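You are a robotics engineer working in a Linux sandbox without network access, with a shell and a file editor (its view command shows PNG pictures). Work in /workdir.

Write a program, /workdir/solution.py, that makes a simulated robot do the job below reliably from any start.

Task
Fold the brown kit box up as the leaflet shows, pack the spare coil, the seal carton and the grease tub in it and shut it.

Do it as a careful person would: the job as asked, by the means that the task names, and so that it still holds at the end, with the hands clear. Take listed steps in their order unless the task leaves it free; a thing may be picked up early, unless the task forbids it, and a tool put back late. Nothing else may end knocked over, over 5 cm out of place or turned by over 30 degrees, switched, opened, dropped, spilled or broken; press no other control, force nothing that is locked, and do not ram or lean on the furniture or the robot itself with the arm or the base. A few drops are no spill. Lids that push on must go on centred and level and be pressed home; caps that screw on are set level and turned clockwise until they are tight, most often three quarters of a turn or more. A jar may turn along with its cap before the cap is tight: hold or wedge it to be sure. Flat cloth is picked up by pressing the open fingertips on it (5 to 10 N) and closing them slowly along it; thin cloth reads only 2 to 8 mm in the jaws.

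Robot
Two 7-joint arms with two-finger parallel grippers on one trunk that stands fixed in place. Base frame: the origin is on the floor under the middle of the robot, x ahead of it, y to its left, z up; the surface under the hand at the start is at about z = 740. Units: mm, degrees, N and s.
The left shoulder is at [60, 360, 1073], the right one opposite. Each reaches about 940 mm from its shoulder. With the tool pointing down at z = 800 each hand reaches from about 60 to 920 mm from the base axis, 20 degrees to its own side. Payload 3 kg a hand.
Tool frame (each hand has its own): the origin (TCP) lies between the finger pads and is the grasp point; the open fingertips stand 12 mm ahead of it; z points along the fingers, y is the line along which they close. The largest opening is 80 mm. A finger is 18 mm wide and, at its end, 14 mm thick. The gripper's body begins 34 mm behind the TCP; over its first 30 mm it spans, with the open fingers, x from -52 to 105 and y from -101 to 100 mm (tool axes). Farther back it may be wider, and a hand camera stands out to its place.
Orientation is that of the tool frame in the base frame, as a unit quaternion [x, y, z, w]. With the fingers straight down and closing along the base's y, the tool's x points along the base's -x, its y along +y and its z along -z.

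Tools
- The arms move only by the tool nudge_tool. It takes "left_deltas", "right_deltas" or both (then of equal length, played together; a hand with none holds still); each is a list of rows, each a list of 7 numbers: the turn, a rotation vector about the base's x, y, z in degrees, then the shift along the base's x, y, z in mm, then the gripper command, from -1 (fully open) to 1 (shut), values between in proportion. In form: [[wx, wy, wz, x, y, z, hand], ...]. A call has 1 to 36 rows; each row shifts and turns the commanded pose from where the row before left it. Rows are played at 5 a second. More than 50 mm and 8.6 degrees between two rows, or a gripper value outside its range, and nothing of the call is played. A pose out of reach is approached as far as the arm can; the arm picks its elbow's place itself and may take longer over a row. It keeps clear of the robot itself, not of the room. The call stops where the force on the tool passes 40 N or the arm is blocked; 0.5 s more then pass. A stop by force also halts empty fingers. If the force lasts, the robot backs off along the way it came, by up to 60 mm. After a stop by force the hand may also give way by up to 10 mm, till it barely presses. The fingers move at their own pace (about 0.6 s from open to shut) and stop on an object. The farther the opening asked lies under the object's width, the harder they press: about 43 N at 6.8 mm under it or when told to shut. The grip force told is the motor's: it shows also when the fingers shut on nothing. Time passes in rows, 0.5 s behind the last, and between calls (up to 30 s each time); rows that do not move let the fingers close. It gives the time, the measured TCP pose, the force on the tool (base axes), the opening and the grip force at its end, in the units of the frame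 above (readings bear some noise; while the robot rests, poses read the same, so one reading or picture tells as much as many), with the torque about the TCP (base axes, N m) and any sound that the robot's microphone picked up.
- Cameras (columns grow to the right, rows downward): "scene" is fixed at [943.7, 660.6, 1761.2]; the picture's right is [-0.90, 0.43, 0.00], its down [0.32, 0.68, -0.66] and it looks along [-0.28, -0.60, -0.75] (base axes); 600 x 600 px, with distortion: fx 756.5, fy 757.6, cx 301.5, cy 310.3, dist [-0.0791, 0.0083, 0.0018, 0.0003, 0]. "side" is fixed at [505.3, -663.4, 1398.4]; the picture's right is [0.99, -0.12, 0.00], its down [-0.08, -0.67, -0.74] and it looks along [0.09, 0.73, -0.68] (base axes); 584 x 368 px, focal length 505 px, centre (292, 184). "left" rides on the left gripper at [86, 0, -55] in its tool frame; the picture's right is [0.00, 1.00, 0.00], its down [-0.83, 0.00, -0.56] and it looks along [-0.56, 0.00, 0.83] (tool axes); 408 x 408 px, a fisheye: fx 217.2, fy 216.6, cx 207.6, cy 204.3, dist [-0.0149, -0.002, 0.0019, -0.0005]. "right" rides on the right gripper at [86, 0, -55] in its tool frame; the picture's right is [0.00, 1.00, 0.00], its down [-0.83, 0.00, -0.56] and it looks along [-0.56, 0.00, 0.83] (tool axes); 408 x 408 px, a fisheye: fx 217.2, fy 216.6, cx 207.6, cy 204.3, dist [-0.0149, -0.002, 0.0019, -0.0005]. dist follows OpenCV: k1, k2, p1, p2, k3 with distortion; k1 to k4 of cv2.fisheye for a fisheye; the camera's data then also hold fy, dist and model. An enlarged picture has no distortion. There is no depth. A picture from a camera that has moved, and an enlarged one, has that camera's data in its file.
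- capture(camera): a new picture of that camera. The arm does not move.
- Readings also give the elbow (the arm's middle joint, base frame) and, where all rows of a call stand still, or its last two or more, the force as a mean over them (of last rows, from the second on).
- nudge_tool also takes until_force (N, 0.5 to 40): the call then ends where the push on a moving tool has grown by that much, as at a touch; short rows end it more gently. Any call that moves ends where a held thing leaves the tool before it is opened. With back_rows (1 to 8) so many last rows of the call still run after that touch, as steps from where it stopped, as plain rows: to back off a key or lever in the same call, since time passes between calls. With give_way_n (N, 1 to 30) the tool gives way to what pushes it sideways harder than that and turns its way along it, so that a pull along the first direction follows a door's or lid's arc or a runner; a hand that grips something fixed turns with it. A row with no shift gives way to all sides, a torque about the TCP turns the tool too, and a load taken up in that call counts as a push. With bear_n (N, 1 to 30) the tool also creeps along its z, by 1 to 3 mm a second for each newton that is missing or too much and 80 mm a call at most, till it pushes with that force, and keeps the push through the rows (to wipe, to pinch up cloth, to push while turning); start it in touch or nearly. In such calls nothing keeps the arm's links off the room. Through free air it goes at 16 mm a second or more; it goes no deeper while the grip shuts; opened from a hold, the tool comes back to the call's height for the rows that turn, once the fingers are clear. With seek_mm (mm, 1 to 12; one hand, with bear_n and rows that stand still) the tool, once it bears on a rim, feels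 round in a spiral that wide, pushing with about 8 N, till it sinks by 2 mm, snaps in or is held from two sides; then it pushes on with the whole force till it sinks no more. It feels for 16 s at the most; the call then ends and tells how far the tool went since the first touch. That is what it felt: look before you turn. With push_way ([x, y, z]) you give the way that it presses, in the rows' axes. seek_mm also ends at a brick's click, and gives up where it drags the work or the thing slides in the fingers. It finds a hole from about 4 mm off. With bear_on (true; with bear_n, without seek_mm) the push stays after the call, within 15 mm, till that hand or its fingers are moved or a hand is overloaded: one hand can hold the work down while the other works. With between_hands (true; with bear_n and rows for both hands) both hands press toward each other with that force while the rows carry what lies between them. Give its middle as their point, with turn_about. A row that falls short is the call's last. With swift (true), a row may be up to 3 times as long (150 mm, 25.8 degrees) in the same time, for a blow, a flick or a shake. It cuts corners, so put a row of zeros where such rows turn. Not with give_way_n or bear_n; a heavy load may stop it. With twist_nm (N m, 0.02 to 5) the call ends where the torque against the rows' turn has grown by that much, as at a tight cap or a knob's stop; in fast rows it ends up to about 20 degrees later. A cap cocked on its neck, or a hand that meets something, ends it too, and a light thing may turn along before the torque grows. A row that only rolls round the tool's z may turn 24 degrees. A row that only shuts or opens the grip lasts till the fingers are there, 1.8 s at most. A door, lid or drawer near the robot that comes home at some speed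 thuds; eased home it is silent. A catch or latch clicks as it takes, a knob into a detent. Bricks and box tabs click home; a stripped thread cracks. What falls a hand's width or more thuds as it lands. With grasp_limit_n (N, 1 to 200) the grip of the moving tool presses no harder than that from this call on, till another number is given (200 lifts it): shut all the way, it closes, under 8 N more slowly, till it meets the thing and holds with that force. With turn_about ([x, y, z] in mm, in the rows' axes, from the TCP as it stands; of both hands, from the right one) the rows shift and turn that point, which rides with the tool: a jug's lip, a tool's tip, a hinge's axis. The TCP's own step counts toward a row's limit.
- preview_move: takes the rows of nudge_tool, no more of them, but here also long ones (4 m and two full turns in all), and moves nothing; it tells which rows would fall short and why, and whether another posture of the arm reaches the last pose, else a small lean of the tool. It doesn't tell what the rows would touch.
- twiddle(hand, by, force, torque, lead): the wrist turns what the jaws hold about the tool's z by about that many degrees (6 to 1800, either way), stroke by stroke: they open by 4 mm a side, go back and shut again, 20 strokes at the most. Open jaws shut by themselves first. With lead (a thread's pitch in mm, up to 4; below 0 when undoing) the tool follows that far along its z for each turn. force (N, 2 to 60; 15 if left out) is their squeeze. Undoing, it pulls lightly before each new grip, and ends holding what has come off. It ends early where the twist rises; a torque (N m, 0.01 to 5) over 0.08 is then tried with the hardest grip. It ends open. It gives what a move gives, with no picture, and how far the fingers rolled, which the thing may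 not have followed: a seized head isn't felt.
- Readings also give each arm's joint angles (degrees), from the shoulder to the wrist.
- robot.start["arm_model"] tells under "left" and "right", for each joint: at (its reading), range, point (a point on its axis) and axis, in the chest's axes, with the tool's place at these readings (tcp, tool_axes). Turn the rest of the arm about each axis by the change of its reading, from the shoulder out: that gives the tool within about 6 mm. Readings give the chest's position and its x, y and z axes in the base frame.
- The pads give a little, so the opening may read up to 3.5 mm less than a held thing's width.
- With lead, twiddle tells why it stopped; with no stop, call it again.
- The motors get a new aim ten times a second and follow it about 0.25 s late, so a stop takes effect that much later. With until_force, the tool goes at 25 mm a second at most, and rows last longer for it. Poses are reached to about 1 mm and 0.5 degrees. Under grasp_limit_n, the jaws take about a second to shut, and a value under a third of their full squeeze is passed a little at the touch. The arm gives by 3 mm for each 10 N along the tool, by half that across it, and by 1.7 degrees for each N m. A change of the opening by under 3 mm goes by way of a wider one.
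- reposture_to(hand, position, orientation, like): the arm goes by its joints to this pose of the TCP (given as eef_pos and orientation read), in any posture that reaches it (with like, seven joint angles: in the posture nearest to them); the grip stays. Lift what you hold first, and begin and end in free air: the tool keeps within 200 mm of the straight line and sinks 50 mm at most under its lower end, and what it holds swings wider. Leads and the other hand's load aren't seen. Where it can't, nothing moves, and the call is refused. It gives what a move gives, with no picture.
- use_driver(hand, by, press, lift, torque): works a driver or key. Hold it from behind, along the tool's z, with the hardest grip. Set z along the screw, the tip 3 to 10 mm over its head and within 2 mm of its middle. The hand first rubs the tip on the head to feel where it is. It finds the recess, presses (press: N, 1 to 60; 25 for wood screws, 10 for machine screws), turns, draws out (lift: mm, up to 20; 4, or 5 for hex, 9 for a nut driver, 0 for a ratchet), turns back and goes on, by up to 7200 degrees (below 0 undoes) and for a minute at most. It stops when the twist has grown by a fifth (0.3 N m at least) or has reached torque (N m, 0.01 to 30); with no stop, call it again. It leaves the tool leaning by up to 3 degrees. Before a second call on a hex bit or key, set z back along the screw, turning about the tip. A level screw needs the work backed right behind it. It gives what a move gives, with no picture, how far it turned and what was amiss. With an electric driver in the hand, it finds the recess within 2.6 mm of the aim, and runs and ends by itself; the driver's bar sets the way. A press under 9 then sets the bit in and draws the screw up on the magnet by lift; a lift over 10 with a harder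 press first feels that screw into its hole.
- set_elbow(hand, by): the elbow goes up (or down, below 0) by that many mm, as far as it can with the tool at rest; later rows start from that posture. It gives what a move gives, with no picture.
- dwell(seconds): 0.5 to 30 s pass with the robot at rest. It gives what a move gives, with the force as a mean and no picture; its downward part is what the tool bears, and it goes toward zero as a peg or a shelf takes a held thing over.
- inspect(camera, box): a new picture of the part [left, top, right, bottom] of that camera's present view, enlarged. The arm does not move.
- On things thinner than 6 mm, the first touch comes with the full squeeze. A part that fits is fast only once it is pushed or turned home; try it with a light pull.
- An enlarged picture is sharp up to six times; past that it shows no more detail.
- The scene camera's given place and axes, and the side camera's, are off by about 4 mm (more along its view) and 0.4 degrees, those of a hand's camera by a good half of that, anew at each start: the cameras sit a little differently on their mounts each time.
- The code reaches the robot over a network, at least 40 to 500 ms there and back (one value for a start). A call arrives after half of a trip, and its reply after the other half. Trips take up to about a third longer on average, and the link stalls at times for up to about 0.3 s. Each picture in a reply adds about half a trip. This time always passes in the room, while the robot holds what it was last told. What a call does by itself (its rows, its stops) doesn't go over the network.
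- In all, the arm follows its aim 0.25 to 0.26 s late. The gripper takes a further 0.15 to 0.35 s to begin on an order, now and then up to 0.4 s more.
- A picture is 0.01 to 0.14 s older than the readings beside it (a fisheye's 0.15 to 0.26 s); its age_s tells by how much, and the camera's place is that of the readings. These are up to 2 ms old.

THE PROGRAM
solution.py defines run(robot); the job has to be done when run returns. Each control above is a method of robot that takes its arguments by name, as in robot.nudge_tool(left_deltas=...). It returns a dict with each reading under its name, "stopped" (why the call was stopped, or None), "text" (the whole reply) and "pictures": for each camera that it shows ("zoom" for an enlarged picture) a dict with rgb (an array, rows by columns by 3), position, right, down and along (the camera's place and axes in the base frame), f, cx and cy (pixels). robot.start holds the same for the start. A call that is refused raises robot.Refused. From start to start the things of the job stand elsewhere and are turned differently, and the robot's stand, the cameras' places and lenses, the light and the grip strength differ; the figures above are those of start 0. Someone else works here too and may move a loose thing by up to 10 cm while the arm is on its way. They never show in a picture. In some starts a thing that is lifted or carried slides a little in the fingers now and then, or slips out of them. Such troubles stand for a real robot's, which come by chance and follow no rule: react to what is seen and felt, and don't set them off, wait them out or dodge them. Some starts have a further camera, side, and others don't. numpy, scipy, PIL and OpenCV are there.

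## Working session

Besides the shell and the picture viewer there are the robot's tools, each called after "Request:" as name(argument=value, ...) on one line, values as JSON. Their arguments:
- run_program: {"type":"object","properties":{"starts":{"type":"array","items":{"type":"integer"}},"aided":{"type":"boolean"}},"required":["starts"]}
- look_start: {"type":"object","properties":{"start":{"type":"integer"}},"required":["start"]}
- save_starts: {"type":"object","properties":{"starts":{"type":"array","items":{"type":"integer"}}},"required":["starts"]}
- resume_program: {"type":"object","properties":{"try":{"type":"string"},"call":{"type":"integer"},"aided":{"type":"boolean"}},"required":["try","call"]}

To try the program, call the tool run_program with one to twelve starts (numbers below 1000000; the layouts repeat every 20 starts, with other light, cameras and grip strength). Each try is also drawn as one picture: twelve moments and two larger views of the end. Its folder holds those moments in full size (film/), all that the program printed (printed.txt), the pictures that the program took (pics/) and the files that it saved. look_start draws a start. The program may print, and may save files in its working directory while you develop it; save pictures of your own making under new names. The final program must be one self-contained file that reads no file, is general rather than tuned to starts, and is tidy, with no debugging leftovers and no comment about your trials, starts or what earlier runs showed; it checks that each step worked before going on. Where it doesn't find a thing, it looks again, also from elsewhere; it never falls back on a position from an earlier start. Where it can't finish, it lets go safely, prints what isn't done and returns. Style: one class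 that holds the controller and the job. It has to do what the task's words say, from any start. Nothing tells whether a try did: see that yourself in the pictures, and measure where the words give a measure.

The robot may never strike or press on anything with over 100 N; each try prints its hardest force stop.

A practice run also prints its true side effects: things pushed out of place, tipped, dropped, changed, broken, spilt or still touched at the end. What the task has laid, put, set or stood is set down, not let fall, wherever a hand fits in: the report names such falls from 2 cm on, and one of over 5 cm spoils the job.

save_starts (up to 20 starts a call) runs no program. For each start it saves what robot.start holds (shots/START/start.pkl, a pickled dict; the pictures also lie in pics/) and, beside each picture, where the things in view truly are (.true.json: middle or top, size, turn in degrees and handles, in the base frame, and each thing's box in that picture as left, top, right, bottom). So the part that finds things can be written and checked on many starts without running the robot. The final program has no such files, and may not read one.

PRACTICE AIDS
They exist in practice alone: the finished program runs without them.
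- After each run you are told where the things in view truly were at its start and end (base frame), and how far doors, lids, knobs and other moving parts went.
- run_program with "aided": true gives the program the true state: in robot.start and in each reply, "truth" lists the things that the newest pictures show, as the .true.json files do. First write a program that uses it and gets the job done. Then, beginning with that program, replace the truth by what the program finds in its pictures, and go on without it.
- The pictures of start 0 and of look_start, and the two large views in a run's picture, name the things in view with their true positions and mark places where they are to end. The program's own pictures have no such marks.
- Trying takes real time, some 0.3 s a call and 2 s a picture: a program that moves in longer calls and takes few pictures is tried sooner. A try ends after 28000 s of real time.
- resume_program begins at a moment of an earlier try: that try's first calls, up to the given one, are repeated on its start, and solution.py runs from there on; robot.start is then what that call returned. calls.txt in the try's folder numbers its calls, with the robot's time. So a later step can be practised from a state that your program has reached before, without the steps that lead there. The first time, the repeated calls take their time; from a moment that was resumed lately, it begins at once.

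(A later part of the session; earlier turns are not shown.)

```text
truly, at the start (base frame, mm): brown kit box middle [501.0, -19.0, 741.0], turned -81.0 degrees; spare coil middle [554.0, 274.0, 754.0], turned -129.0 degrees; brown kit box inside top [503.0, -19.0, 743.0], turned -81.0 degrees; seal carton middle [448.0, 188.0, 753.0], turned 98.0 degrees; grease tub middle [731.0, -208.0, 754.0], turned 0.0 degrees; brown kit box right side middle [516.0, -121.0, 741.0], turned to 0.0 degrees (shut 90.0, open 0.0); brown kit box right back ear middle [605.0, -107.0, 741.0], turned to 0.0 degrees (shut 90.0, open 0.0); brown kit box right front ear middle [425.0, -134.0, 741.0], turned to -0.0 degrees (shut 90.0, open 0.0); locating ring middle [538.0, 352.0, 745.0], turned 90.0 degrees; brown kit box front wall middle [411.0, -32.0, 741.0], turned to -0.0 degrees (shut 90.0, open 0.0); brown kit box left side middle [486.0, 83.0, 741.0], turned to 0.0 degrees (shut 90.0, open 0.0); brown kit box back wall middle [591.0, -5.0, 741.0], turned to -0.0 degrees (shut 90.0, open 0.0); spacer block middle [443.0, 407.0, 757.0], turned -90.0 degrees; brown kit box wall top middle [387.0, -36.0, 741.0], turned to -0.0 degrees (shut 90.0, open 0.0); brown kit box left back ear middle [575.0, 96.0, 741.0], turned to 0.0 degrees (shut 90.0, open 0.0); sprue bush middle [628.0, 357.0, 761.0], turned -90.0 degrees
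truly, at the end (base frame, mm): brown kit box middle [445.0, -4.0, 741.0], turned -90.0 degrees; spare coil middle [481.0, 35.0, 757.0], turned -90.0 degrees; brown kit box inside top [447.0, -4.0, 743.0], turned -90.0 degrees; seal carton middle [420.0, -2.0, 756.0], turned -89.0 degrees; grease tub middle [480.0, -33.0, 756.0], turned 0.0 degrees; brown kit box right lid wing middle [449.0, -79.0, 768.0], turned to 94.9 degrees (shut 90.0, open 0.0); brown kit box right side middle [445.0, -85.0, 763.0], turned to 90.1 degrees (shut 90.0, open 0.0); brown kit box right back ear middle [511.0, -61.0, 763.0], turned to 89.3 degrees (shut 90.0, open 0.0); brown kit box lid middle [452.0, -4.0, 784.0], turned to 93.6 degrees (shut 90.0, open 0.0); brown kit box right front ear middle [379.0, -58.0, 763.0], turned to 89.5 degrees (shut 90.0, open 0.0); brown kit box back wall middle [515.0, -4.0, 763.0], turned to 87.1 degrees (shut 90.0, open 0.0); brown kit box wall top middle [379.0, -4.0, 785.0], turned to 82.2 degrees (shut 90.0, open 0.0); locating ring middle [538.0, 352.0, 745.0], turned 90.0 degrees; brown kit box lid flap middle [387.0, -4.0, 766.0], turned to 85.9 degrees (shut 90.0, open 0.0); brown kit box inner wall middle [383.0, -4.0, 764.0], turned to 96.8 degrees (shut 90.0, open 0.0); spacer block middle [443.0, 407.0, 757.0], turned -90.0 degrees
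truly, parts that move: brown kit box right side turns from 90 (shut) to 0 (open) degrees: 0 at the start, 0 to 156.1 on the way, 90.1 at the end; brown kit box right back ear turns from 90 (shut) to 0 (open) degrees: 0 at the start, -63.9 to 152.7 on the way, 89.3 at the end; brown kit box right front ear turns from 90 (shut) to 0 (open) degrees: -0 at the start, -64 to 141.9 on the way, 89.5 at the end; brown kit box front wall turns from 90 (shut) to 0 (open) degrees: -0 at the start, -0.1 to 90.8 on the way, 89.4 at the end; brown kit box left side turns from 90 (shut) to 0 (open) degrees: 0 at the start, 0 to 155.7 on the way, 90 at the end; brown kit box back wall turns from 90 (shut) to 0 (open) degrees: -0 at the start, -2.6 to 90.6 on the way, 87.1 at the end; brown kit box wall top turns from 90 (shut) to 0 (open) degrees: -0 at the start, -0.7 to 98 on the way, 82.2 at the end; brown kit box left back ear turns from 90 (shut) to 0 (open) degrees: 0 at the start, -62.5 to 153.9 on the way, 89.3 at the end
The box is folded, packed and shut.

start 427: the program ran to its end; ended at 1250 s after 593 calls; force stops 0; side effects: none; picture: runs/062_start427/film.png
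truly, at the start (base frame, mm): brown kit box middle [469.0, 36.0, 741.0], turned -83.0 degrees; spare coil middle [591.0, 187.0, 754.0], turned -26.0 degrees; brown kit box inside top [471.0, 36.0, 743.0], turned -83.0 degrees; seal carton middle [377.0, 203.0, 753.0], turned -110.0 degrees; grease tub middle [458.0, -159.0, 754.0], turned 169.0 degrees; lifting eye middle [588.0, 307.0, 773.0], turned -90.0 degrees; return spring middle [588.0, 367.0, 769.0], turned -90.0 degrees; sprue bush middle [528.0, 307.0, 761.0], turned -90.0 degrees; return spring middle [588.0, 427.0, 769.0], turned -90.0 degrees; guide pillar middle [528.0, 367.0, 761.0], turned -90.0 degrees; pin holder middle [558.0, 367.0, 754.0], turned -90.0 degrees; guide pillar middle [528.0, 427.0, 761.0], turned -90.0 degrees; core insert middle [438.0, 365.0, 751.0], turned -90.0 degrees; locating ring middle [438.0, 302.0, 745.0], turned 90.0 degrees; brown kit box right back ear middle [571.0, -55.0, 741.0], turned to 0.0 degrees (shut 90.0, open 0.0); brown kit box left lid wing middle [635.0, 150.0, 741.0], turned to 0.0 degrees (shut 90.0, open 0.0)
truly, at the end (base frame, mm): brown kit box middle [423.0, -6.0, 741.0], turned -91.0 degrees; spare coil middle [454.0, 33.0, 757.0], turned 91.0 degrees; brown kit box inside top [424.0, -6.0, 743.0], turned -91.0 degrees; seal carton middle [401.0, -3.0, 756.0], turned -92.0 degrees; grease tub middle [457.0, -35.0, 756.0], turned 78.0 degrees; brown kit box right lid wing middle [426.0, -81.0, 767.0], turned to 94.8 degrees (shut 90.0, open 0.0); brown kit box right side middle [421.0, -87.0, 763.0], turned to 89.3 degrees (shut 90.0, open 0.0); brown kit box right back ear middle [488.0, -64.0, 763.0], turned to 89.3 degrees (shut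 90.0, open 0.0); sprue bush middle [528.0, 307.0, 761.0], turned -90.0 degrees; brown kit box lid middle [430.0, -6.0, 783.0], turned to 93.8 degrees (shut 90.0, open 0.0); brown kit box right front ear middle [356.0, -59.0, 763.0], turned to 89.5 degrees (shut 90.0, open 0.0); lifting eye middle [588.0, 307.0, 773.0], turned -90.0 degrees; brown kit box back wall middle [493.0, -7.0, 763.0], turned to 87.1 degrees (shut 90.0, open 0.0); locating ring middle [438.0, 302.0, 745.0], turned 90.0 degrees; guide pillar middle [528.0, 367.0, 761.0], turned -90.0 degrees; brown kit box wall top middle [357.0, -4.0, 785.0], turned to 84.0 degrees (shut 90.0, open 0.0)
truly, parts that move: brown kit box right back ear turns from 90 (shut) to 0 (open) degrees: 0 at the start, -60.1 to 149.6 on the way, 89.3 at the end; brown kit box left lid wing turns from 90 (shut) to 0 (open) degrees: 0 at the start, -0.1 to 160.1 on the way, 92 at the end; brown kit box left side turns from 90 (shut) to 0 (open) degrees: 0 at the start, 0 to 155.8 on the way, 89.8 at the end; brown kit box left back ear turns from 90 (shut) to 0 (open) degrees: 0 at the start, -63 to 149.9 on the way, 89.3 at the end; brown kit box right side turns from 90 (shut) to 0 (open) degrees: 0 at the start, 0 to 155 on the way, 89.3 at the end; brown kit box left front ear turns from 90 (shut) to 0 (open) degrees: -0 at the start, -62.8 to 152.6 on the way, 89.5 at the end; brown kit box right front ear turns from 90 (shut) to 0 (open) degrees: -0 at the start, -60.2 to 146.8 on the way, 89.5 at the end; brown kit box lid turns from 90 (shut) to 0 (open) degrees: -0 at the start, -0.3 to 93.8 on the way, 93.8 at the end
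The box is folded, packed and shut.

start 428: the program ran to its end; ended at 1295 s after 592 calls; force stops 0; side effects: none; picture: runs/062_start428/film.png
truly, at the start (base frame, mm): brown kit box middle [548.0, 44.0, 741.0], turned -120.0 degrees; spare coil middle [686.0, 206.0, 754.0], turned 122.0 degrees; brown kit box inside top [550.0, 43.0, 743.0], turned -120.0 degrees; seal carton middle [546.0, 239.0, 753.0], turned 4.0 degrees; grease tub middle [505.0, -140.0, 754.0], turned -63.0 degrees; sprue bush middle [628.0, 357.0, 761.0], turned -90.0 degrees; locating ring middle [538.0, 352.0, 745.0], turned 90.0 degrees; brown kit box right back ear middle [575.0, -91.0, 741.0], turned to 0.0 degrees (shut 90.0, open 0.0); lifting eye middle [688.0, 357.0, 773.0], turned -90.0 degrees; guide pillar middle [628.0, 417.0, 761.0], turned -90.0 degrees; core insert middle [538.0, 415.0, 751.0], turned -90.0 degrees; brown kit box right lid wing middle [657.0, -126.0, 741.0], turned to 0.0 degrees (shut 90.0, open 0.0); spacer block middle [443.0, 407.0, 757.0], turned -90.0 degrees; brown kit box right side middle [497.0, -46.0, 741.0], turned to 0.0 degrees (shut 90.0, open 0.0); return spring middle [688.0, 417.0, 769.0], turned -90.0 degrees; brown kit box back wall middle [627.0, -2.0, 741.0], turned to -0.0 degrees (shut 90.0, open 0.0)
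truly, at the end (base frame, mm): brown kit box middle [441.0, 0.0, 741.0], turned -90.0 degrees; spare coil middle [471.0, 39.0, 757.0], turned 90.0 degrees; brown kit box inside top [443.0, 0.0, 743.0], turned -90.0 degrees; seal carton middle [418.0, 3.0, 756.0], turned -90.0 degrees; grease tub middle [476.0, -28.0, 756.0], turned -152.0 degrees; brown kit box right lid wing middle [446.0, -76.0, 767.0], turned to 91.9 degrees (shut 90.0, open 0.0); brown kit box right side middle [442.0, -81.0, 763.0], turned to 89.6 degrees (shut 90.0, open 0.0); brown kit box right back ear middle [507.0, -57.0, 763.0], turned to 89.3 degrees (shut 90.0, open 0.0); brown kit box lid middle [448.0, 0.0, 783.0], turned to 94.2 degrees (shut 90.0, open 0.0); brown kit box right front ear middle [376.0, -54.0, 763.0], turned to 89.5 degrees (shut 90.0, open 0.0); brown kit box back wall middle [511.0, 1.0, 763.0], turned to 87.1 degrees (shut 90.0, open 0.0); brown kit box wall top middle [375.0, 0.0, 785.0], turned to 83.0 degrees (shut 90.0, open 0.0); locating ring middle [538.0, 352.0, 745.0], turned 90.0 degrees; brown kit box lid flap middle [384.0, 0.0, 764.0], turned to 85.3 degrees (shut 90.0, open 0.0); brown kit box inner wall middle [379.0, 0.0, 764.0], turned to 95.9 degrees (shut 90.0, open 0.0); spacer block middle [443.0, 407.0, 757.0], turned -90.0 degrees
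truly, parts that move: brown kit box right back ear turns from 90 (shut) to 0 (open) degrees: 0 at the start, -66.7 to 151.7 on the way, 89.3 at the end; brown kit box right lid wing turns from 90 (shut) to 0 (open) degrees: 0 at the start, 0 to 157.8 on the way, 91.9 at the end; brown kit box right side turns from 90 (shut) to 0 (open) degrees: 0 at the start, 0 to 157 on the way, 89.6 at the end; brown kit box back wall turns from 90 (shut) to 0 (open) degrees: -0 at the start, -2.5 to 90.6 on the way, 87.1 at the end; brown kit box left front ear turns from 90 (shut) to 0 (open) degrees: -0 at the start, -45.3 to 148.4 on the way, 89.5 at the end; brown kit box inner wall turns from 90 (shut) to 0 (open) degrees: 0 at the start, -0.3 to 109.5 on the way, 95.9 at the end; brown kit box wall top turns from 90 (shut) to 0 (open) degrees: -0 at the start, -0.1 to 97.8 on the way, 83 at the end; brown kit box front wall turns from 90 (shut) to 0 (open) degrees: -0 at the start, -0.1 to 90.7 on the way, 89.3 at the end
The box is folded, packed and shut.

start 429: the program ran to its end; ended at 1284 s after 626 calls; force stops 0; side effects: none; picture: runs/062_start429/film.png
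truly, at the start (base frame, mm): brown kit box middle [448.0, -30.0, 741.0], turned -119.0 degrees; spare coil middle [700.0, 80.0, 754.0], turned -46.0 degrees; brown kit box inside top [450.0, -31.0, 743.0], turned -119.0 degrees; seal carton middle [676.0, 196.0, 753.0], turned 65.0 degrees; grease tub middle [482.0, -263.0, 754.0], turned 146.0 degrees; brown kit box right lid wing middle [561.0, -197.0, 741.0], turned to 0.0 degrees (shut 90.0, open 0.0); brown kit box left side middle [498.0, 61.0, 741.0], turned to 0.0 degrees (shut 90.0, open 0.0); brown kit box lid flap middle [674.0, -153.0, 741.0], turned to 0.0 degrees (shut 90.0, open 0.0); brown kit box left back ear middle [577.0, 17.0, 741.0], turned to 0.0 degrees (shut 90.0, open 0.0); lifting eye middle [638.0, 357.0, 773.0], turned -90.0 degrees; sprue bush middle [578.0, 357.0, 761.0], turned -90.0 degrees; brown kit box lid middle [603.0, -114.0, 741.0], turned to -0.0 degrees (shut 90.0, open 0.0); brown kit box left front ear middle [416.0, 105.0, 741.0], turned to -0.0 degrees (shut 90.0, open 0.0); brown kit box right back ear middle [478.0, -163.0, 741.0], turned to 0.0 degrees (shut 90.0, open 0.0); locating ring middle [488.0, 352.0, 745.0], turned 90.0 degrees; brown kit box left lid wing middle [650.0, -34.0, 741.0], turned to 0.0 degrees (shut 90.0, open 0.0)
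truly, at the end (base frame, mm): brown kit box middle [423.0, -1.0, 741.0], turned -91.0 degrees; spare coil middle [457.0, 37.0, 757.0], turned 89.0 degrees; brown kit box inside top [425.0, -1.0, 743.0], turned -91.0 degrees; seal carton middle [398.0, 2.0, 756.0], turned 89.0 degrees; grease tub middle [460.0, -31.0, 756.0], turned 146.0 degrees; brown kit box right lid wing middle [427.0, -77.0, 767.0], turned to 94.1 degrees (shut 90.0, open 0.0); brown kit box right side middle [422.0, -83.0, 763.0], turned to 89.7 degrees (shut 90.0, open 0.0); brown kit box right back ear middle [488.0, -59.0, 763.0], turned to 89.3 degrees (shut 90.0, open 0.0); brown kit box lid middle [430.0, -1.0, 783.0], turned to 93.9 degrees (shut 90.0, open 0.0); brown kit box right front ear middle [357.0, -55.0, 763.0], turned to 89.5 degrees (shut 90.0, open 0.0); brown kit box back wall middle [493.0, -2.0, 763.0], turned to 87.1 degrees (shut 90.0, open 0.0); locating ring middle [488.0, 352.0, 745.0], turned 90.0 degrees; sprue bush middle [578.0, 357.0, 761.0], turned -90.0 degrees; brown kit box wall top middle [357.0, 0.0, 785.0], turned to 83.9 degrees (shut 90.0, open 0.0); brown kit box lid flap middle [365.0, 0.0, 765.0], turned to 85.6 degrees (shut 90.0, open 0.0); brown kit box inner wall middle [361.0, 0.0, 764.0], turned to 95.1 degrees (shut 90.0, open 0.0)
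truly, parts that move: brown kit box right lid wing turns from 90 (shut) to 0 (open) degrees: 0 at the start, 0 to 161.6 on the way, 94.1 at the end; brown kit box left side turns from 90 (shut) to 0 (open) degrees: 0 at the start, 0 to 153.9 on the way, 89.6 at the end; brown kit box lid flap turns from 90 (shut) to 0 (open) degrees: 0 at the start, 0 to 103.9 on the way, 85.6 at the end; brown kit box left back ear turns from 90 (shut) to 0 (open) degrees: 0 at the start, -56.5 to 147.4 on the way, 89.3 at the end; brown kit box lid turns from 90 (shut) to 0 (open) degrees: -0 at the start, -0.3 to 93.9 on the way, 93.9 at the end; brown kit box left front ear turns from 90 (shut) to 0 (open) degrees: -0 at the start, -56.6 to 149 on the way, 89.5 at the end; brown kit box right back ear turns from 90 (shut) to 0 (open) degrees: 0 at the start, -64.5 to 149.7 on the way, 89.3 at the end; brown kit box left lid wing turns from 90 (shut) to 0 (open) degrees: 0 at the start, -0.1 to 161.4 on the way, 92.3 at the end
The box is folded, packed and shut.

start 430: the program ran to its end; ended at 1409 s after 628 calls; force stops 0; side effects: none; picture: runs/062_start430/film.png
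truly, at the start (base frame, mm): brown kit box middle [515.0, -59.0, 741.0], turned -95.0 degrees; spare coil middle [565.0, 165.0, 754.0], turned -142.0 degrees; brown kit box inside top [517.0, -59.0, 743.0], turned -95.0 degrees; seal carton middle [715.0, 163.0, 753.0], turned 172.0 degrees; grease tub middle [574.0, -288.0, 754.0], turned 76.0 degrees; locating ring middle [538.0, 302.0, 745.0], turned 90.0 degrees; sprue bush middle [628.0, 307.0, 761.0], turned -90.0 degrees; spacer block middle [443.0, 357.0, 757.0], turned -90.0 degrees; core insert middle [538.0, 365.0, 751.0], turned -90.0 degrees; lifting eye middle [688.0, 307.0, 773.0], turned -90.0 degrees; guide pillar middle [628.0, 367.0, 761.0], turned -90.0 degrees; return spring middle [688.0, 367.0, 769.0], turned -90.0 degrees; pin holder middle [658.0, 367.0, 754.0], turned -90.0 degrees; brown kit box left side middle [523.0, 44.0, 741.0], turned to 0.0 degrees (shut 90.0, open 0.0); core insert middle [538.0, 427.0, 751.0], turned -90.0 degrees; spacer block middle [443.0, 427.0, 757.0], turned -90.0 degrees
truly, at the end (base frame, mm): brown kit box middle [446.0, -5.0, 741.0], turned -91.0 degrees; brown kit box inside top [448.0, -6.0, 743.0], turned -91.0 degrees; seal carton middle [422.0, -3.0, 756.0], turned -92.0 degrees; grease tub middle [478.0, -37.0, 756.0], turned 75.0 degrees; brown kit box right lid wing middle [449.0, -81.0, 767.0], turned to 95.1 degrees (shut 90.0, open 0.0); brown kit box right side middle [445.0, -87.0, 763.0], turned to 89.4 degrees (shut 90.0, open 0.0); brown kit box right back ear middle [511.0, -64.0, 763.0], turned to 89.3 degrees (shut 90.0, open 0.0); brown kit box lid middle [454.0, -6.0, 783.0], turned to 94.2 degrees (shut 90.0, open 0.0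); brown kit box right front ear middle [379.0, -59.0, 763.0], turned to 89.5 degrees (shut 90.0, open 0.0); brown kit box back wall middle [517.0, -7.0, 763.0], turned to 87.1 degrees (shut 90.0, open 0.0); spacer block middle [443.0, 357.0, 757.0], turned -90.0 degrees; locating ring middle [538.0, 302.0, 745.0], turned 90.0 degrees; brown kit box wall top middle [380.0, -4.0, 785.0], turned to 83.4 degrees (shut 90.0, open 0.0); core insert middle [538.0, 365.0, 751.0], turned -90.0 degrees; brown kit box lid flap middle [389.0, -4.0, 764.0], turned to 85.3 degrees (shut 90.0, open 0.0); brown kit box inner wall middle [384.0, -4.0, 764.0], turned to 95.6 degrees (shut 90.0, open 0.0)
truly, parts that move: brown kit box left side turns from 90 (shut) to 0 (open) degrees: 0 at the start, -0.1 to 154.2 on the way, 89.7 at the end; brown kit box right side turns from 90 (shut) to 0 (open) degrees: 0 at the start, 0 to 156.2 on the way, 89.4 at the end; brown kit box right front ear turns from 90 (shut) to 0 (open) degrees: -0 at the start, -64.3 to 146.3 on the way, 89.5 at the end; brown kit box right back ear turns from 90 (shut) to 0 (open) degrees: 0 at the start, -64.2 to 149.1 on the way, 89.3 at the end; brown kit box left front ear turns from 90 (shut) to 0 (open) degrees: -0 at the start, -57.6 to 150.2 on the way, 89.5 at the end; brown kit box front wall turns from 90 (shut) to 0 (open) degrees: -0 at the start, -0.2 to 90.7 on the way, 89.3 at the end; brown kit box wall top turns from 90 (shut) to 0 (open) degrees: -0 at the start, -0.7 to 97.7 on the way, 83.4 at the end; brown kit box left back ear turns from 90 (shut) to 0 (open) degrees: 0 at the start, -57.6 to 151.9 on the way, 89.3 at the end
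The box is folded, packed and shut.

start 431: the program ran to its end; ended at 1258 s after 618 calls; force stops 1, the hardest at 40 N; side effects: none; picture: runs/062_start431/film.png
truly, at the start (base frame, mm): brown kit box middle [622.0, -6.0, 741.0], turned -156.0 degrees; spare coil middle [424.0, 155.0, 754.0], turned -179.0 degrees; brown kit box inside top [622.0, -8.0, 743.0], turned -156.0 degrees; seal carton middle [663.0, 307.0, 753.0], turned 137.0 degrees; grease tub middle [458.0, -99.0, 754.0], turned -92.0 degrees; brown kit box inner wall middle [564.0, 121.0, 741.0], turned to 0.0 degrees (shut 90.0, open 0.0); brown kit box wall top middle [574.0, 99.0, 741.0], turned to -0.0 degrees (shut 90.0, open 0.0); brown kit box front wall middle [584.0, 76.0, 741.0], turned to -0.0 degrees (shut 90.0, open 0.0); brown kit box right front ear middle [489.0, 36.0, 741.0], turned to -0.0 degrees (shut 90.0, open 0.0); locating ring middle [538.0, 402.0, 745.0], turned 90.0 degrees; sprue bush middle [628.0, 407.0, 761.0], turned -90.0 degrees; brown kit box left front ear middle [677.0, 121.0, 741.0], turned to -0.0 degrees (shut 90.0, open 0.0); spacer block middle [443.0, 457.0, 757.0], turned -90.0 degrees; brown kit box right back ear middle [565.0, -131.0, 741.0], turned to 0.0 degrees (shut 90.0, open 0.0); brown kit box right lid wing middle [611.0, -208.0, 741.0], turned to 0.0 degrees (shut 90.0, open 0.0); core insert middle [538.0, 465.0, 751.0], turned -90.0 degrees
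truly, at the end (base frame, mm): brown kit box middle [445.0, -5.0, 741.0], turned -89.0 degrees; spare coil middle [473.0, 29.0, 757.0], turned 90.0 degrees; brown kit box inside top [447.0, -5.0, 743.0], turned -89.0 degrees; seal carton middle [421.0, -5.0, 756.0], turned 91.0 degrees; grease tub middle [479.0, -36.0, 756.0], turned 178.0 degrees; brown kit box right lid wing middle [450.0, -81.0, 767.0], turned to 94.1 degrees (shut 90.0, open 0.0); brown kit box right side middle [446.0, -87.0, 763.0], turned to 89.6 degrees (shut 90.0, open 0.0); brown kit box right back ear middle [511.0, -61.0, 763.0], turned to 89.3 degrees (shut 90.0, open 0.0); brown kit box lid middle [452.0, -5.0, 783.0], turned to 94.2 degrees (shut 90.0, open 0.0); brown kit box right front ear middle [380.0, -60.0, 763.0], turned to 89.5 degrees (shut 90.0, open 0.0); brown kit box back wall middle [515.0, -4.0, 763.0], turned to 87.2 degrees (shut 90.0, open 0.0); brown kit box wall top middle [379.0, -6.0, 785.0], turned to 80.2 degrees (shut 90.0, open 0.0); brown kit box lid flap middle [387.0, -5.0, 764.0], turned to 85.4 degrees (shut 90.0, open 0.0); brown kit box inner wall middle [383.0, -6.0, 764.0], turned to 98.7 degrees (shut 90.0, open 0.0); brown kit box front wall middle [376.0, -6.0, 763.0], turned to 89.4 degrees (shut 90.0, open 0.0); locating ring middle [538.0, 402.0, 745.0], turned 90.0 degrees
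truly, parts that move: brown kit box inner wall turns from 90 (shut) to 0 (open) degrees: 0 at the start, -0.5 to 109.4 on the way, 98.7 at the end; brown kit box wall top turns from 90 (shut) to 0 (open) degrees: -0 at the start, -0.9 to 97.9 on the way, 80.2 at the end; brown kit box front wall turns from 90 (shut) to 0 (open) degrees: -0 at the start, -0.1 to 90.7 on the way, 89.4 at the end; brown kit box right front ear turns from 90 (shut) to 0 (open) degrees: -0 at the start, -61.3 to 150.2 on the way, 89.5 at the end; brown kit box left front ear turns from 90 (shut) to 0 (open) degrees: -0 at the start, -62.9 to 144.8 on the way, 89.5 at the end; brown kit box right back ear turns from 90 (shut) to 0 (open) degrees: 0 at the start, -61.2 to 151.3 on the way, 89.3 at the end; brown kit box right lid wing turns from 90 (shut) to 0 (open) degrees: 0 at the start, -0.1 to 161.7 on the way, 94.1 at the end; brown kit box right side turns from 90 (shut) to 0 (open) degrees: 0 at the start, 0 to 155.3 on the way, 89.6 at the end
The box is folded, packed and shut.
```

View /workdir/runs/062_start425/film.png

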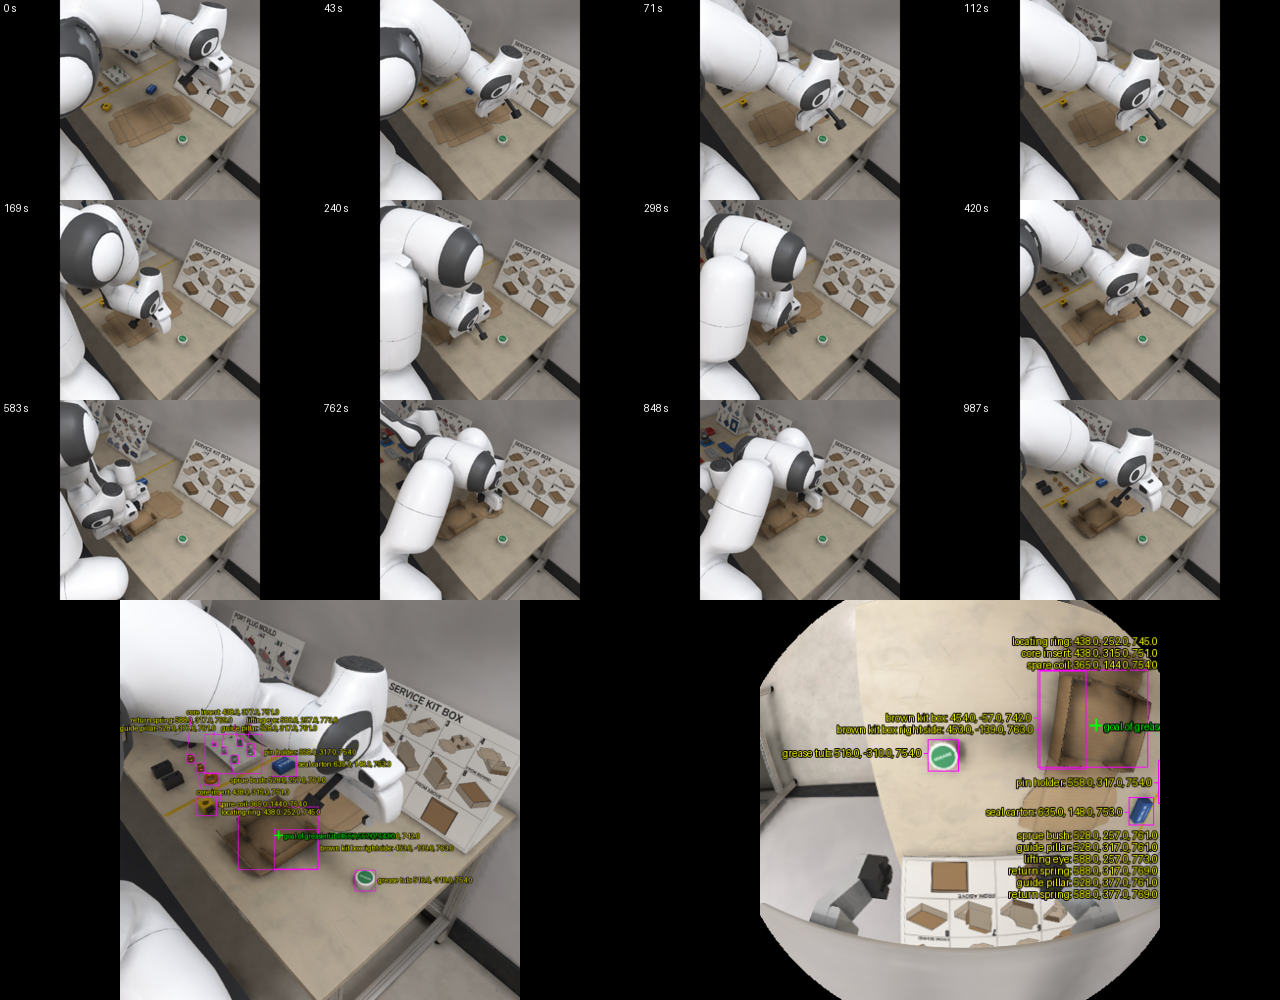

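```bash
cd /workdir && sed -n 420,900p solution.py
```

```text
            self.go(hand, self.shifted(hand, -50 * self.shifted(hand)[1][:, 2]), step=8)
        if self.shifted(hand)[0][2] < height - 3:
            self.rise(hand, height)

    def by_load(self):
        return sorted(HANDS, key=lambda hand: self.force(hand)[2])

    def elbow_aside(self, hand):
        """How far the elbow has strayed from the upright plane through shoulder and wrist."""
        shoulder = np.add(self.robot.start['chest position'], self.robot.start['arm_model'][hand]['point'][0])
        position, rotation = self.measured(hand)
        normal = np.cross(position - 200 * rotation[:, 2] - shoulder, Z)
        return abs((self.reading[hand + '_elbow'] - shoulder) @ normal) / np.linalg.norm(normal)

    def reset_arm(self, hand):
        with suppress(self.robot.Refused):
            self.reading = self.robot.reposture_to(
                hand=hand, position=[480, 280 * SIDE[hand], TABLE_Z + 260], orientation=[0, 1, 0, 0],
                like=self.robot.start[hand + '_joint angles'])
        self.take_aim(hand)

    def recover(self):
        """After a blocked move: frees the hands and brings the arms back to their first posture."""
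        for height in (110, 110, 200, 200):
            for hand in self.by_load():
                with suppress(InterruptedError):
                    self.release(hand, height)
        for hand in HANDS:
            if self.where(hand)[2] > 90:
                self.reset_arm(hand)

    # ---------------------------------------------------------------- seeing

    def picture(self, hand):
        return self.prepared(hand, self.robot.capture(camera=hand)['pictures'][hand])

    def prepared(self, hand, picture):
        """Adds maps of how the colour differs from the table's; they are NaN where the open hand is in the way."""
        red, green, blue = np.log(picture['rgb'] + np.float32(4)).transpose(2, 0, 1)
        down, across = np.indices(red.shape)
        down, across = (down - picture['cy']) / picture['f'], abs(across - picture['cx']) / picture['f']
        hidden = (down > .6) | (down > .235) & (across > .31) | (np.hypot(down, across) > 1.03)
        cut = cv2.morphologyEx(green, cv2.MORPH_BLACKHAT, np.ones((5, 5), np.uint8))
        view = dict(picture, hand=hand, warmth=red - blue, tint=green - (red + blue) / 2, light=green, cut=cut)
        for layer in ('warmth', 'tint', 'cut'):
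            view[layer] = np.where(hidden, np.float32('nan'), view[layer])
        if hand not in self.table_colour:
            self.table_colour[hand] = self.commonest_colour(view)
        for layer, table in self.table_colour[hand].items():
            view[layer] -= table
        view['card'] = np.clip((view['warmth'] + SHADE_WARMTH * view['light'].clip(-1.5, 0)) / CARD_WARMTH, 0, 1)
        view['brown'] = np.exp(red) * (1 - np.exp(-view['warmth']))
        return view

    def commonest_colour(self, view):
        """The table's colour, known as the cooler of two common ones that differ as table and card do."""
        seen = {layer: self.seen_on(view, layer, GRID[85:175, 85:195], 0) for layer in ('warmth', 'tint', 'light')}
        levels = np.arange(-.4, .8, .005)
        table, card = (np.array([(abs(seen['warmth'] - at - more) < .025).sum() for at in levels])
                       for more in (0, CARD_WARMTH))
        on_table = abs(seen['warmth'] - levels[(table * card).argmax()]) < .05
        return {layer: np.median(values[on_table]) for layer, values in seen.items()}

    def seen_on(self, view, layer, spots, height):
        """What a picture shows at these spots of a level plane."""
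        points = np.dstack([spots, np.full(spots.shape[:2], TABLE_Z + height)])
        return sample(view[layer], project(view, points, self.mount[view['hand']]))

    def shape(self):
        return np.r_[self.origin[:2], self.yaw, [self.fold[panel] for panel in PANELS]]

    def find_edges(self, view, shape, mount, reach):
        """Pairs the rim points on the box's outline with the nearest edges between card and no card."""
        spot, along, out, face = project(view, folded(shape), mount).transpose(1, 0, 2)
        normal = (along - spot)[:, ::-1] * (1, -1)
        normal *= (np.sign(np.sum(normal * (out - spot), axis=1)) / np.linalg.norm(normal, axis=1))[:, None]
        steps = np.arange(-reach - 1.5, reach + 2, .5)
        thickness = abs(np.sum(normal * (face - spot), axis=1))
        across = spot[:, None] + (thickness[:, None] + steps)[..., None] * normal[:, None]
        covered = sample(silhouette(view['card'].shape, spot).astype(np.float32), across)
        card, brown = sample(view['card'], across), sample(view['brown'], across)
        rim = np.flatnonzero((covered[:, (steps > 1) & (steps < 5)] == 0).all(axis=1) & np.isfinite(card).all(axis=1))
        drop = (card[rim, :-6] - card[rim, 6:]).clip(0)
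        best = (drop - .3 * (steps[3:-3] / reach) ** 2).argmax(axis=1)
        window = abs(np.arange(drop.shape[1]) - best[:, None]) < 6
        near = (brown[rim, 1:-5] - brown[rim, 5:-1]).clip(0) ** 2 * window + 1e-9
        miss = near @ steps[3:-3] / near.sum(axis=1)
        found = drop[np.arange(len(rim)), best] > .35
        return rim, normal[rim], miss, found

    def refine(self, views, shape, spread, mount_spread=np.zeros(6)):
        """Fits the shape and the cameras' mounts to the edges, each within about its spread.
        Tells also what share of the outline was found where the fit has it."""
        first = np.r_[shape, self.mount['left'], self.mount['right']]
        state, spread = first.copy(), np.r_[spread, mount_spread, mount_spread]
        free = np.flatnonzero(spread)

        def mounts(state):
            return dict(zip(HANDS, state[-12:].reshape(2, 6)))

        def offsets(state):
            points = folded(state[:-12])[:, 0]
            return np.concatenate([np.sum(project(view, points[rim], mounts(state)[view['hand']]) * normal, axis=1)
                                   for view, (rim, normal, _, _) in zip(views, edges)])

        for reach in (12, 9, 6, 4, 3, 3):
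            edges = [self.find_edges(view, state[:-12], mounts(state)[view['hand']], reach) for view in views]
            miss, found = (np.concatenate([edge[k] for edge in edges]) for k in (2, 3))
            now = offsets(state)
            slopes = np.array([(offsets(state + .1 * unit) - now) / .1 for unit in np.eye(len(state))[free]]).T
            change = np.zeros(len(free))
            for _ in range(4):
                weights = found / (1 + ((miss - slopes @ change) / (reach / 3)) ** 2) ** 2
                change = np.linalg.solve(slopes.T * weights @ slopes + np.diag(spread[free] ** -2.),
                                         slopes.T * weights @ miss + (first - state)[free] / spread[free] ** 2)
            state[free] += change
        return np.sum(found & (abs(miss) < 1.5)) / max(len(miss), 100), state[:-12], mounts(state)

    def likeness(self, views, shape, ear):
        """How well a shape covers the card, and how well an ear's edges lie on cut edges."""
        total, points = 0, folded(shape)[:, 0]
        for view in views:
            pixels = project(view, points, self.mount[view['hand']])
            total += np.nansum(view['card'][silhouette(view['card'].shape, pixels) > 0] - .5)
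            if ear:
                free = pixels[PARTS[ear]][abs(RIMS[ear][:, 0, 0]) > 67]
                total += 12 * np.nansum(np.sqrt(sample(view['cut'], free[None]).clip(0, .5)))
        return total

    def vary(self, views, shape, k, values, ear=None):
        """The shape with the best of these values for its k-th number."""
        shapes, expected = np.tile(shape, (len(values), 1)), self.shape()[k]
        shapes[:, k] = values
        return max(shapes, key=lambda other: self.likeness(views, other, ear) - .2 * abs(other[k] - expected))

    def swing(self, views, shape, panels):
        """Tries each of these panels at all its angles."""
        for k, panel in enumerate(PANELS, 3):
            if panel in panels and 'ear' in panel:
                shape = self.vary(views, shape, k, range(-60, 94, 3), panel)
            elif panel in panels:
                shape = self.vary(views, shape, k, range(0, 100, 3))
        return shape

    def search(self, views):
        """The place and yaw, anywhere on the table, at which the flat blank covers the most card."""
        card = np.nansum([self.seen_on(view, 'card', GRID, 0) - .5 for view in views], axis=0)
        flat, best = np.zeros(len(PANELS)), []
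        for yaw in range(0, 360, 3):
            blank = silhouette((141, 141), folded(np.r_[0, 0, yaw, flat])[:, 0, 1::-1] / 4 + 70)
            cover = cv2.filter2D(card, -1, np.float32(blank), borderType=cv2.BORDER_CONSTANT)
            best.append((cover.max(), *GRID.reshape(-1, 2)[cover.argmax()], yaw))
        return np.r_[max(best)[1:], flat]

    def fits(self, views):
        """Fits of the box: first as it should be, then as it may be after a shove or a mishap."""
        def spread(panels):
            return np.r_[30, 30, 10, [8 if panel in panels else 3 if self.fold[panel] > 5 else .5 for panel in PANELS]]

        if self.is_flat() and not self.unsure:
            yield self.refine(views, self.search(views), spread(()))
            return
        shape = self.refine(views, self.shape(), spread(self.unsure))[1]
        shape = self.swing(views, np.r_[shape[:3], self.shape()[3:]], self.unsure)
        yield self.refine(views, shape, spread(self.unsure))
        for panels in (self.unsure, self.unsure | set(HINGED if self.is_locked() else ())):
            for shape in (shape, self.shape()):
                for _ in range(3):
                    for k, stride in enumerate((5, 5, 2)):
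                        shape = self.vary(views, shape, k, shape[k] + stride * np.arange(-20, 21))
                    shape = self.swing(views, shape, panels)
                yield self.refine(views, shape, spread(panels))

    def fit_box(self, views):
        """Finds the box and its folds in these pictures; tells whether that worked."""
        best, best_shape = 0, None
        for share, shape, _ in self.fits(views):
            if share > best + .03:
                best, best_shape = share, shape
            if best > .9:
                break
        if best < .6:
            return False
        self.set_frame(best_shape[:2], best_shape[2])
        self.fold, self.unsure = dict(zip(PANELS, best_shape[3:])), set()
        return True

    def find_limits(self, views):
        """The job's part of the table, which reaches from its near and right edges to the yellow line."""
        def rise(profile):
            return np.convolve(np.pad(profile, 4, 'edge'), np.repeat((1, -1), 4), 'same')[4:-4]

        xs, ys = GRID[:, 0, 0], GRID[0, :, 1]
        warmth, tint = np.array([[self.seen_on(view, layer, GRID, 0) for view in views]
                                 for layer in ('warmth', 'tint')])
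        yellow = is_yellow(warmth, tint).any(axis=0) & (ys > 0)
        line = np.convolve(yellow.sum(axis=0), np.ones(3), 'same').argmax()
        along = xs[cv2.erode(np.uint8(yellow[:, line]), np.ones(5)).ravel() > 0]
        if len(along) < 40:
            return False
        table = np.nan_to_num(warmth.clip(-.08, 0) + 2 * tint.clip(-.03, 0), nan=-.14)
        ahead = np.median(table.max(axis=0)[:, abs(ys - ys[line] + 280) < 280], axis=1)
        near = xs[np.argmax(rise(ahead) * (abs(xs - along[0] + 25) < 30))] - 2
        across = np.percentile(table[1::2].max(axis=0)[abs(xs - near - 170) < 150], 70, axis=0)
        right = ys[np.argmax(rise(across) * (ys < ys[line] - 400))] - 2
        self.limits = {'near': near, 'right': right, 'left': ys[line] - 6}
        return True

    def find_thing(self, view, thing, turned_over=False):
        """The middle of a thing in a picture and the direction of its length, or None."""
        near, right, left = (self.limits[edge] for edge in ('near', 'right', 'left'))
        height, has_colour = UPTURNED_TUB if turned_over else COLOURS[thing]
        spots = np.mgrid[near - 30:near + 520:1.5, right - 30:left + 40:1.5].transpose(1, 2, 0)
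        warmth, tint = (self.seen_on(view, layer, spots, height) for layer in ('warmth', 'tint'))
        _, camera_y, camera_z = view['position'] - TABLE_Z * Z
        on_line = abs(camera_y + (spots[..., 1] - camera_y) / (1 - height / camera_z) - left - 6) < 9
        mask = np.uint8(has_colour(warmth, tint) & ~(on_line & (thing == COIL)))
        for operation, size in ((cv2.MORPH_OPEN, 3), (cv2.MORPH_CLOSE, 17), (cv2.MORPH_OPEN, 9)):
            mask = cv2.morphologyEx(mask, operation, disc(size))
        count, labels = cv2.connectedComponents(mask)
        unseen, found = cv2.dilate(np.uint8(np.isnan(warmth)), disc(5)), []
        for blob in (labels == label for label in range(1, count)):
            middle, sides, yaw = cv2.minAreaRect(np.float32(spots[blob]))
            if (min(sides) < SIZE[thing][1] / 2 or max(sides) > SIZE[thing][0] + 35 or unseen[blob].any()
                    or middle[0] < near or not right < middle[1] < left + 15):
                continue
            ways = np.array([level(yaw + 90 * k)[:2] for k in range(4)])
            if thing == COIL:       # its grey plug stands out on one side
                plug = spots[(warmth < -.06) & (np.linalg.norm(spots - middle, axis=2) < 31)]
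                long = np.argmax(ways @ np.sum(plug - middle, axis=0))
            else:
                long = np.argmax(np.std(spots[blob] @ ways.T, axis=0))
            distance = np.linalg.norm(middle - self.things[thing]) if thing in self.things else -blob.sum()
            found.append((distance, *middle, yaw + 90 * long))
        if not found or turned_over and min(found)[0] > 150:
            return None
        return np.array(min(found)[1:3]), min(found)[3]

    def find_things(self, views):
        """Notes where the things are, each as the nearest camera sees it, unless the lid hides them."""
        if self.lid_angle() > 110:
            return
        for thing in SIZE:
            seen = [(np.linalg.norm(found[0] - view['position'][:2]), *found[0])
                    for view in views if (found := self.find_thing(view, thing))]
            if seen:
                self.things[thing] = np.array(min(seen)[1:])

    def expect(self, panel, angle=None):
        """Notes where a panel should have come to rest, for the next look to check."""
        self.fold[panel] = self.fold[panel] if angle is None else angle
        self.unsure.add(panel)

    def views_from(self, goals, height):
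        self.travel(goals, height, still=2)
        return [self.picture(hand) for hand in goals]

    def survey(self):
        """Looks over the whole table, from one place after another, till all of the job is found."""
        views = []
        for x, y in ((480, 200), (620, 180), (400, 270)):
            views += self.views_from({hand: self.local(pose((x, y * SIDE[hand], TABLE_Z + 290),
                                                            posture(90 * SIDE[hand]), 80)) for hand in HANDS}, 290)
            if (self.limits or self.find_limits(views)) and self.fit_box(views):
                self.find_things(views)
                if len(self.things) == len(SIZE):
                    return
        raise RuntimeError('the box, or a thing that goes into it, is not to be found')

    def look(self, *hands):
        """Finds the box and its folds again; with one hand's camera while the other hand holds it down."""
        before = self.origin
        x, y, _ = self.origin + 40 * self.axes[:, 0]
        views = self.views_from({hand: self.local(pose((min(x, 620), y + 170 * SIDE[hand], TABLE_Z + 200),
                                                       posture(90 * SIDE[hand], 10, 90 * SIDE[hand]), 80))
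                                 for hand in hands or HANDS}, 170)
        found = self.fit_box(views)
        if hands:
            if not found or np.linalg.norm(self.origin - before) > 12:
                raise InterruptedError('the box is not where it was')
        elif found:
            self.find_things(views)
        else:
            self.survey()

    def calibrate(self):
        """Learns from the flat blank how the hands' cameras sit on their mounts."""
        views = []
        for u, camera in ((-10, 180), (130, 20)):
            views += self.views_from({hand: pose((u, 170 * SIDE[hand], 200), posture(camera * SIDE[hand]), 80)
                                      for hand in HANDS}, 170)
        share, _, mounts = self.refine(views, self.shape(), np.r_[30, 30, 10, np.zeros(len(PANELS))],
                                       np.repeat((2.5, .3), 3))
        if share > .6:
            self.mount = mounts

    def sight(self, hand, thing, goal):
        """A thing's middle and yaw as the hand sees them from this pose, or None."""
        view, = self.views_from({hand: goal}, goal[0][2])
        found = self.find_thing(view, thing) or thing == TUB and self.find_thing(view, thing, True)
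        if found:
            self.things[thing] = found[0]
        return found

    def locate(self, hand, thing):
        """Looks down on a thing, from elsewhere if it does not show, till it is seen from close by."""
        for camera, height in ((180, 130), (90 * SIDE[hand], 200), (180, 140), (135 * SIDE[hand], 250), (180, 130)):
            spot = self.things[thing]
            found = self.sight(hand, thing, self.local(pose(np.r_[spot, TABLE_Z + height] - 20 * level(camera),
                                                            posture(camera), 80)))
            if found and np.linalg.norm(found[0] - spot) < 35:
                return found
        del self.things[thing]
        self.survey()
        raise InterruptedError('the ' + thing + ' is not where it was')

    # ---------------------------------------------------------------- the job, step by step

    def workplace(self, stage):
        """Where the box's floor is to lie: near the table's edge, but clear of the trunk."""
        from_edge, from_robot = {'folding': (140, 430), 'rearing': (-25, 385), 'reared': (20, 335),
                                 'packing': (95, 430)}[stage]
        return np.array([max(from_robot, self.limits['near'] + from_edge), min(0, self.limits['left'] - 260)])

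    def lies_at(self, place, slack=1):
        return (abs(np.r_[self.origin[:2] - place, self.yaw]) < slack * np.array((10, 18, 5))).all()

    def drag_blank(self):
        """One stroke of both hands that slides the blank to its workplace and turns it there."""
        start, goal = self.origin, np.r_[self.workplace('folding'), TABLE_Z]
        twist = np.clip(1.3 * self.turn_left(), -50, 50)
        height = dict.fromkeys(HANDS, 12)

        def on_blank(hand, part, turned):
            way = 90 * SIDE[hand] + turned * twist
            spot = start + part * (goal - start) + 95 * level(way) + height[hand] * Z
            return self.local(standing(spot, posture(way, 10, way), 12))

        self.travel({hand: on_blank(hand, -.05, -.5) for hand in HANDS})
        self.move({hand: self.shifted(hand, -8 * Z) for hand in HANDS}, step=2, still=2)
        self.bear(HANDS, 5.5)
        for hand in HANDS:
            height[hand] += self.shifted(hand)[0][2] - on_blank(hand, 0, 0)[0][2]
        self.move({hand: on_blank(hand, 1.06, -.5) for hand in HANDS}, step=5)
        self.move({hand: [on_blank(hand, 1.06, turned) for turned in np.linspace(-.4, .5, 10)] for hand in HANDS},
                  step=2.7)
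        self.move({hand: [self.shifted(hand, k * Z) for k in (2, 4, 8, 30)] for hand in HANDS})
        self.set_frame(goal, self.yaw + .75 * twist)

    def lift_edge(self, hand, hinge, way, length, angle, rotation, hold, force):
        """Presses a finger against the edge of a flat panel and takes the edge up by friction."""
        out = level(way)
        face = foremost(rotation, -out)

        def beside(gap, height):
            return pose(hinge + (length + gap) * out + height * Z, rotation, 0, face)

        def edge(at):
            return (length * cos(at) + HALF * sin(at)) * out + length * sin(at) * Z

        self.travel({hand: beside(6, 14)})
        self.go(hand, beside(4, 5), step=2, still=1)
        self.skim(hand)
        hold()
        self.creep(hand, -out, force, 12)
        marks = [0, *range(6, angle - 1, 8), angle]
        for start, end in zip(marks, marks[1:]):
            ease = out * np.clip((self.force(hand) @ out - force) * .12, -.6, .6)
            self.go(hand, [self.shifted(hand, edge(at) - edge(start) + ease)
                           for at in np.linspace(start, end, 4)[1:]], step=5, still=2)
            force *= .9
        self.go(hand, self.shifted(hand, (length * (1 - cos(angle)) + 9) * out), step=5)

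    def overfold(self, hand, hinge, way, length, angle, rotation):
        """Pushes a raised panel upright and far beyond, as it springs back by some two fifths."""
        out = level(way)
        face = foremost(rotation, -out)

        def at(reach, height):
            return pose(hinge + reach * out + height * Z, rotation, 0, face)

        def behind(fold):
            return at((length - 9) * cos(fold) + HALF * sin(fold),
                      HALF + (length - 9) * sin(fold) - HALF * cos(fold))

        self.travel({hand: at(length + 10, 8)})
        self.go(hand, [at(HALF + length * cos(fold), max(4, length * sin(fold) - 9))
                       for fold in range(25, 91, 5)], step=4)
        self.go(hand, [behind(fold) for fold in np.linspace(95, angle, 14)], step=4, still=2)
        self.wait(5)
        self.go(hand, [behind(fold) for fold in np.linspace(angle - 5, 70, 9)] + [at(28, length - 7)], step=8)

    def next_push(self, panel, goal, first):
        """The angle to push a panel to: farther than last time if it has sprung back short of its goal."""
        if panel in self.pushes and self.fold[panel] > .6 * goal:
            self.pushes[panel] += 1.5 * (goal - self.fold[panel])
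        return min(self.pushes.setdefault(panel, first), 172)

    def crease(self, hand, panel, hinge, way, length, goal, lifter, pusher, hold, force=14):
        """Folds a short panel up so that it rests near the goal angle."""
        hinge = np.r_[hinge, 0]
        if self.fold[panel] < 12:
            self.expect(panel, 22)
            self.lift_edge(hand, hinge, way, length, 50, lifter, hold, force)
        else:
            hold()
        self.look(hand)
        if self.fold[panel] < 12:
            return
        push = self.next_push(panel, goal, goal / .59 + 5)
        self.expect(panel, goal)
        self.overfold(hand, hinge, way, length, push, pusher)

    def fold_side(self, hand):
        side = SIDE[hand]
        self.crease(hand, hand + ' side', (0, 81.5 * side), 90 * side, 43.5, 91,
                    posture(180), posture(90 * side, 8, 90 * side),
                    lambda: self.hold_down(OTHER[hand], (0, -45 * side), posture(-90 * side, 10, -90 * side), 50))
        for end in ENDS:
            self.expect(f'{hand} {end} ear', -30 * (self.fold[hand + ' side'] > 60))

    def fold_ear(self, hand, end):
        """Swings an ear in across the floor. The finger rises as it goes, to keep the ear off the floor."""
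        side, sign = SIDE[hand], ENDS[end]
        panel, rotation = f'{hand} {end} ear', posture(90 - 90 * sign)

        def behind(fold):
            along = sign * cos(fold) * U - side * sin(fold) * V
            normal = sign * sin(fold) * U + side * cos(fold) * V
            hinge = np.array([66 * sign, 82.7 * side, np.interp(fold, (45, 105, 135), (22, 36, 32))])
            corner = np.array(foremost(rotation, -normal))
            return pose(hinge + 32 * along + HALF * normal, rotation, 0, corner)

        if end == 'front':
            self.hold_down(OTHER[hand], (155 + 15 * side, -35 * side), posture(0, 15, -45 * side), 50, 20)
        else:
            self.hold_down(OTHER[hand], (-115, 0), posture(180), 78, 20)
        self.look(hand)
        self.travel({hand: behind(-70)})
        push = self.next_push(panel, 85, EAR_PUSH[end])
        self.expect(panel, 40)
        self.go(hand, [behind(fold) for fold in range(-60, 71, 10)], step=7)
        if self.go(hand, [behind(fold) for fold in np.linspace(75, push, 16)], step=4, until_force=8):
            self.wait(3)
            self.expect(panel, 85)
            self.go(hand, [behind(fold) for fold in range(140, 60, -10)], step=7)
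        else:
            self.go(hand, behind(40), step=7)

    def square_sides(self):
        """Presses both sides upright, which brings the ears down for the front wall to roll over."""
        def beside(gap):
            rotations = {hand: posture(90 * SIDE[hand], 8, 90 * SIDE[hand]) for hand in HANDS}
            return {hand: pose((0, SIDE[hand] * (81.5 + HALF + gap), 30), rotation, 0,
                               foremost(rotation, -SIDE[hand] * V)) for hand, rotation in rotations.items()}

        self.travel(beside(20))
        self.move(beside(4), step=4)
        self.move(beside(-2), step=1, still=5)
        self.move(beside(15), step=4)

    def front_height(self):
        """How high the far edge of the front wall's inner half stands."""
        bends = np.cumsum([self.fold[panel] for panel in FRONT])
        return sin(bends) @ (43.5, 6.1, 44.4)

    def raise_front(self):
        """Breaks the crease of the front wall, so that the wall's far edge stays off the table."""
        hinge, length, rotation = np.array([-69, -52, 0]), 94, posture(-90, 10, -90)
        face = foremost(rotation, U)

        def hold():
            self.hold_down('left', (15, 42), posture(90, 10, 90), 50)

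        def at(reach, height):
            return pose(hinge - reach * U + height * Z, rotation, 0, face)

        flat = self.front_height() < 8
        for panel in FRONT:
            self.expect(panel, 10 * (panel != 'inner wall'))
        if flat:
```

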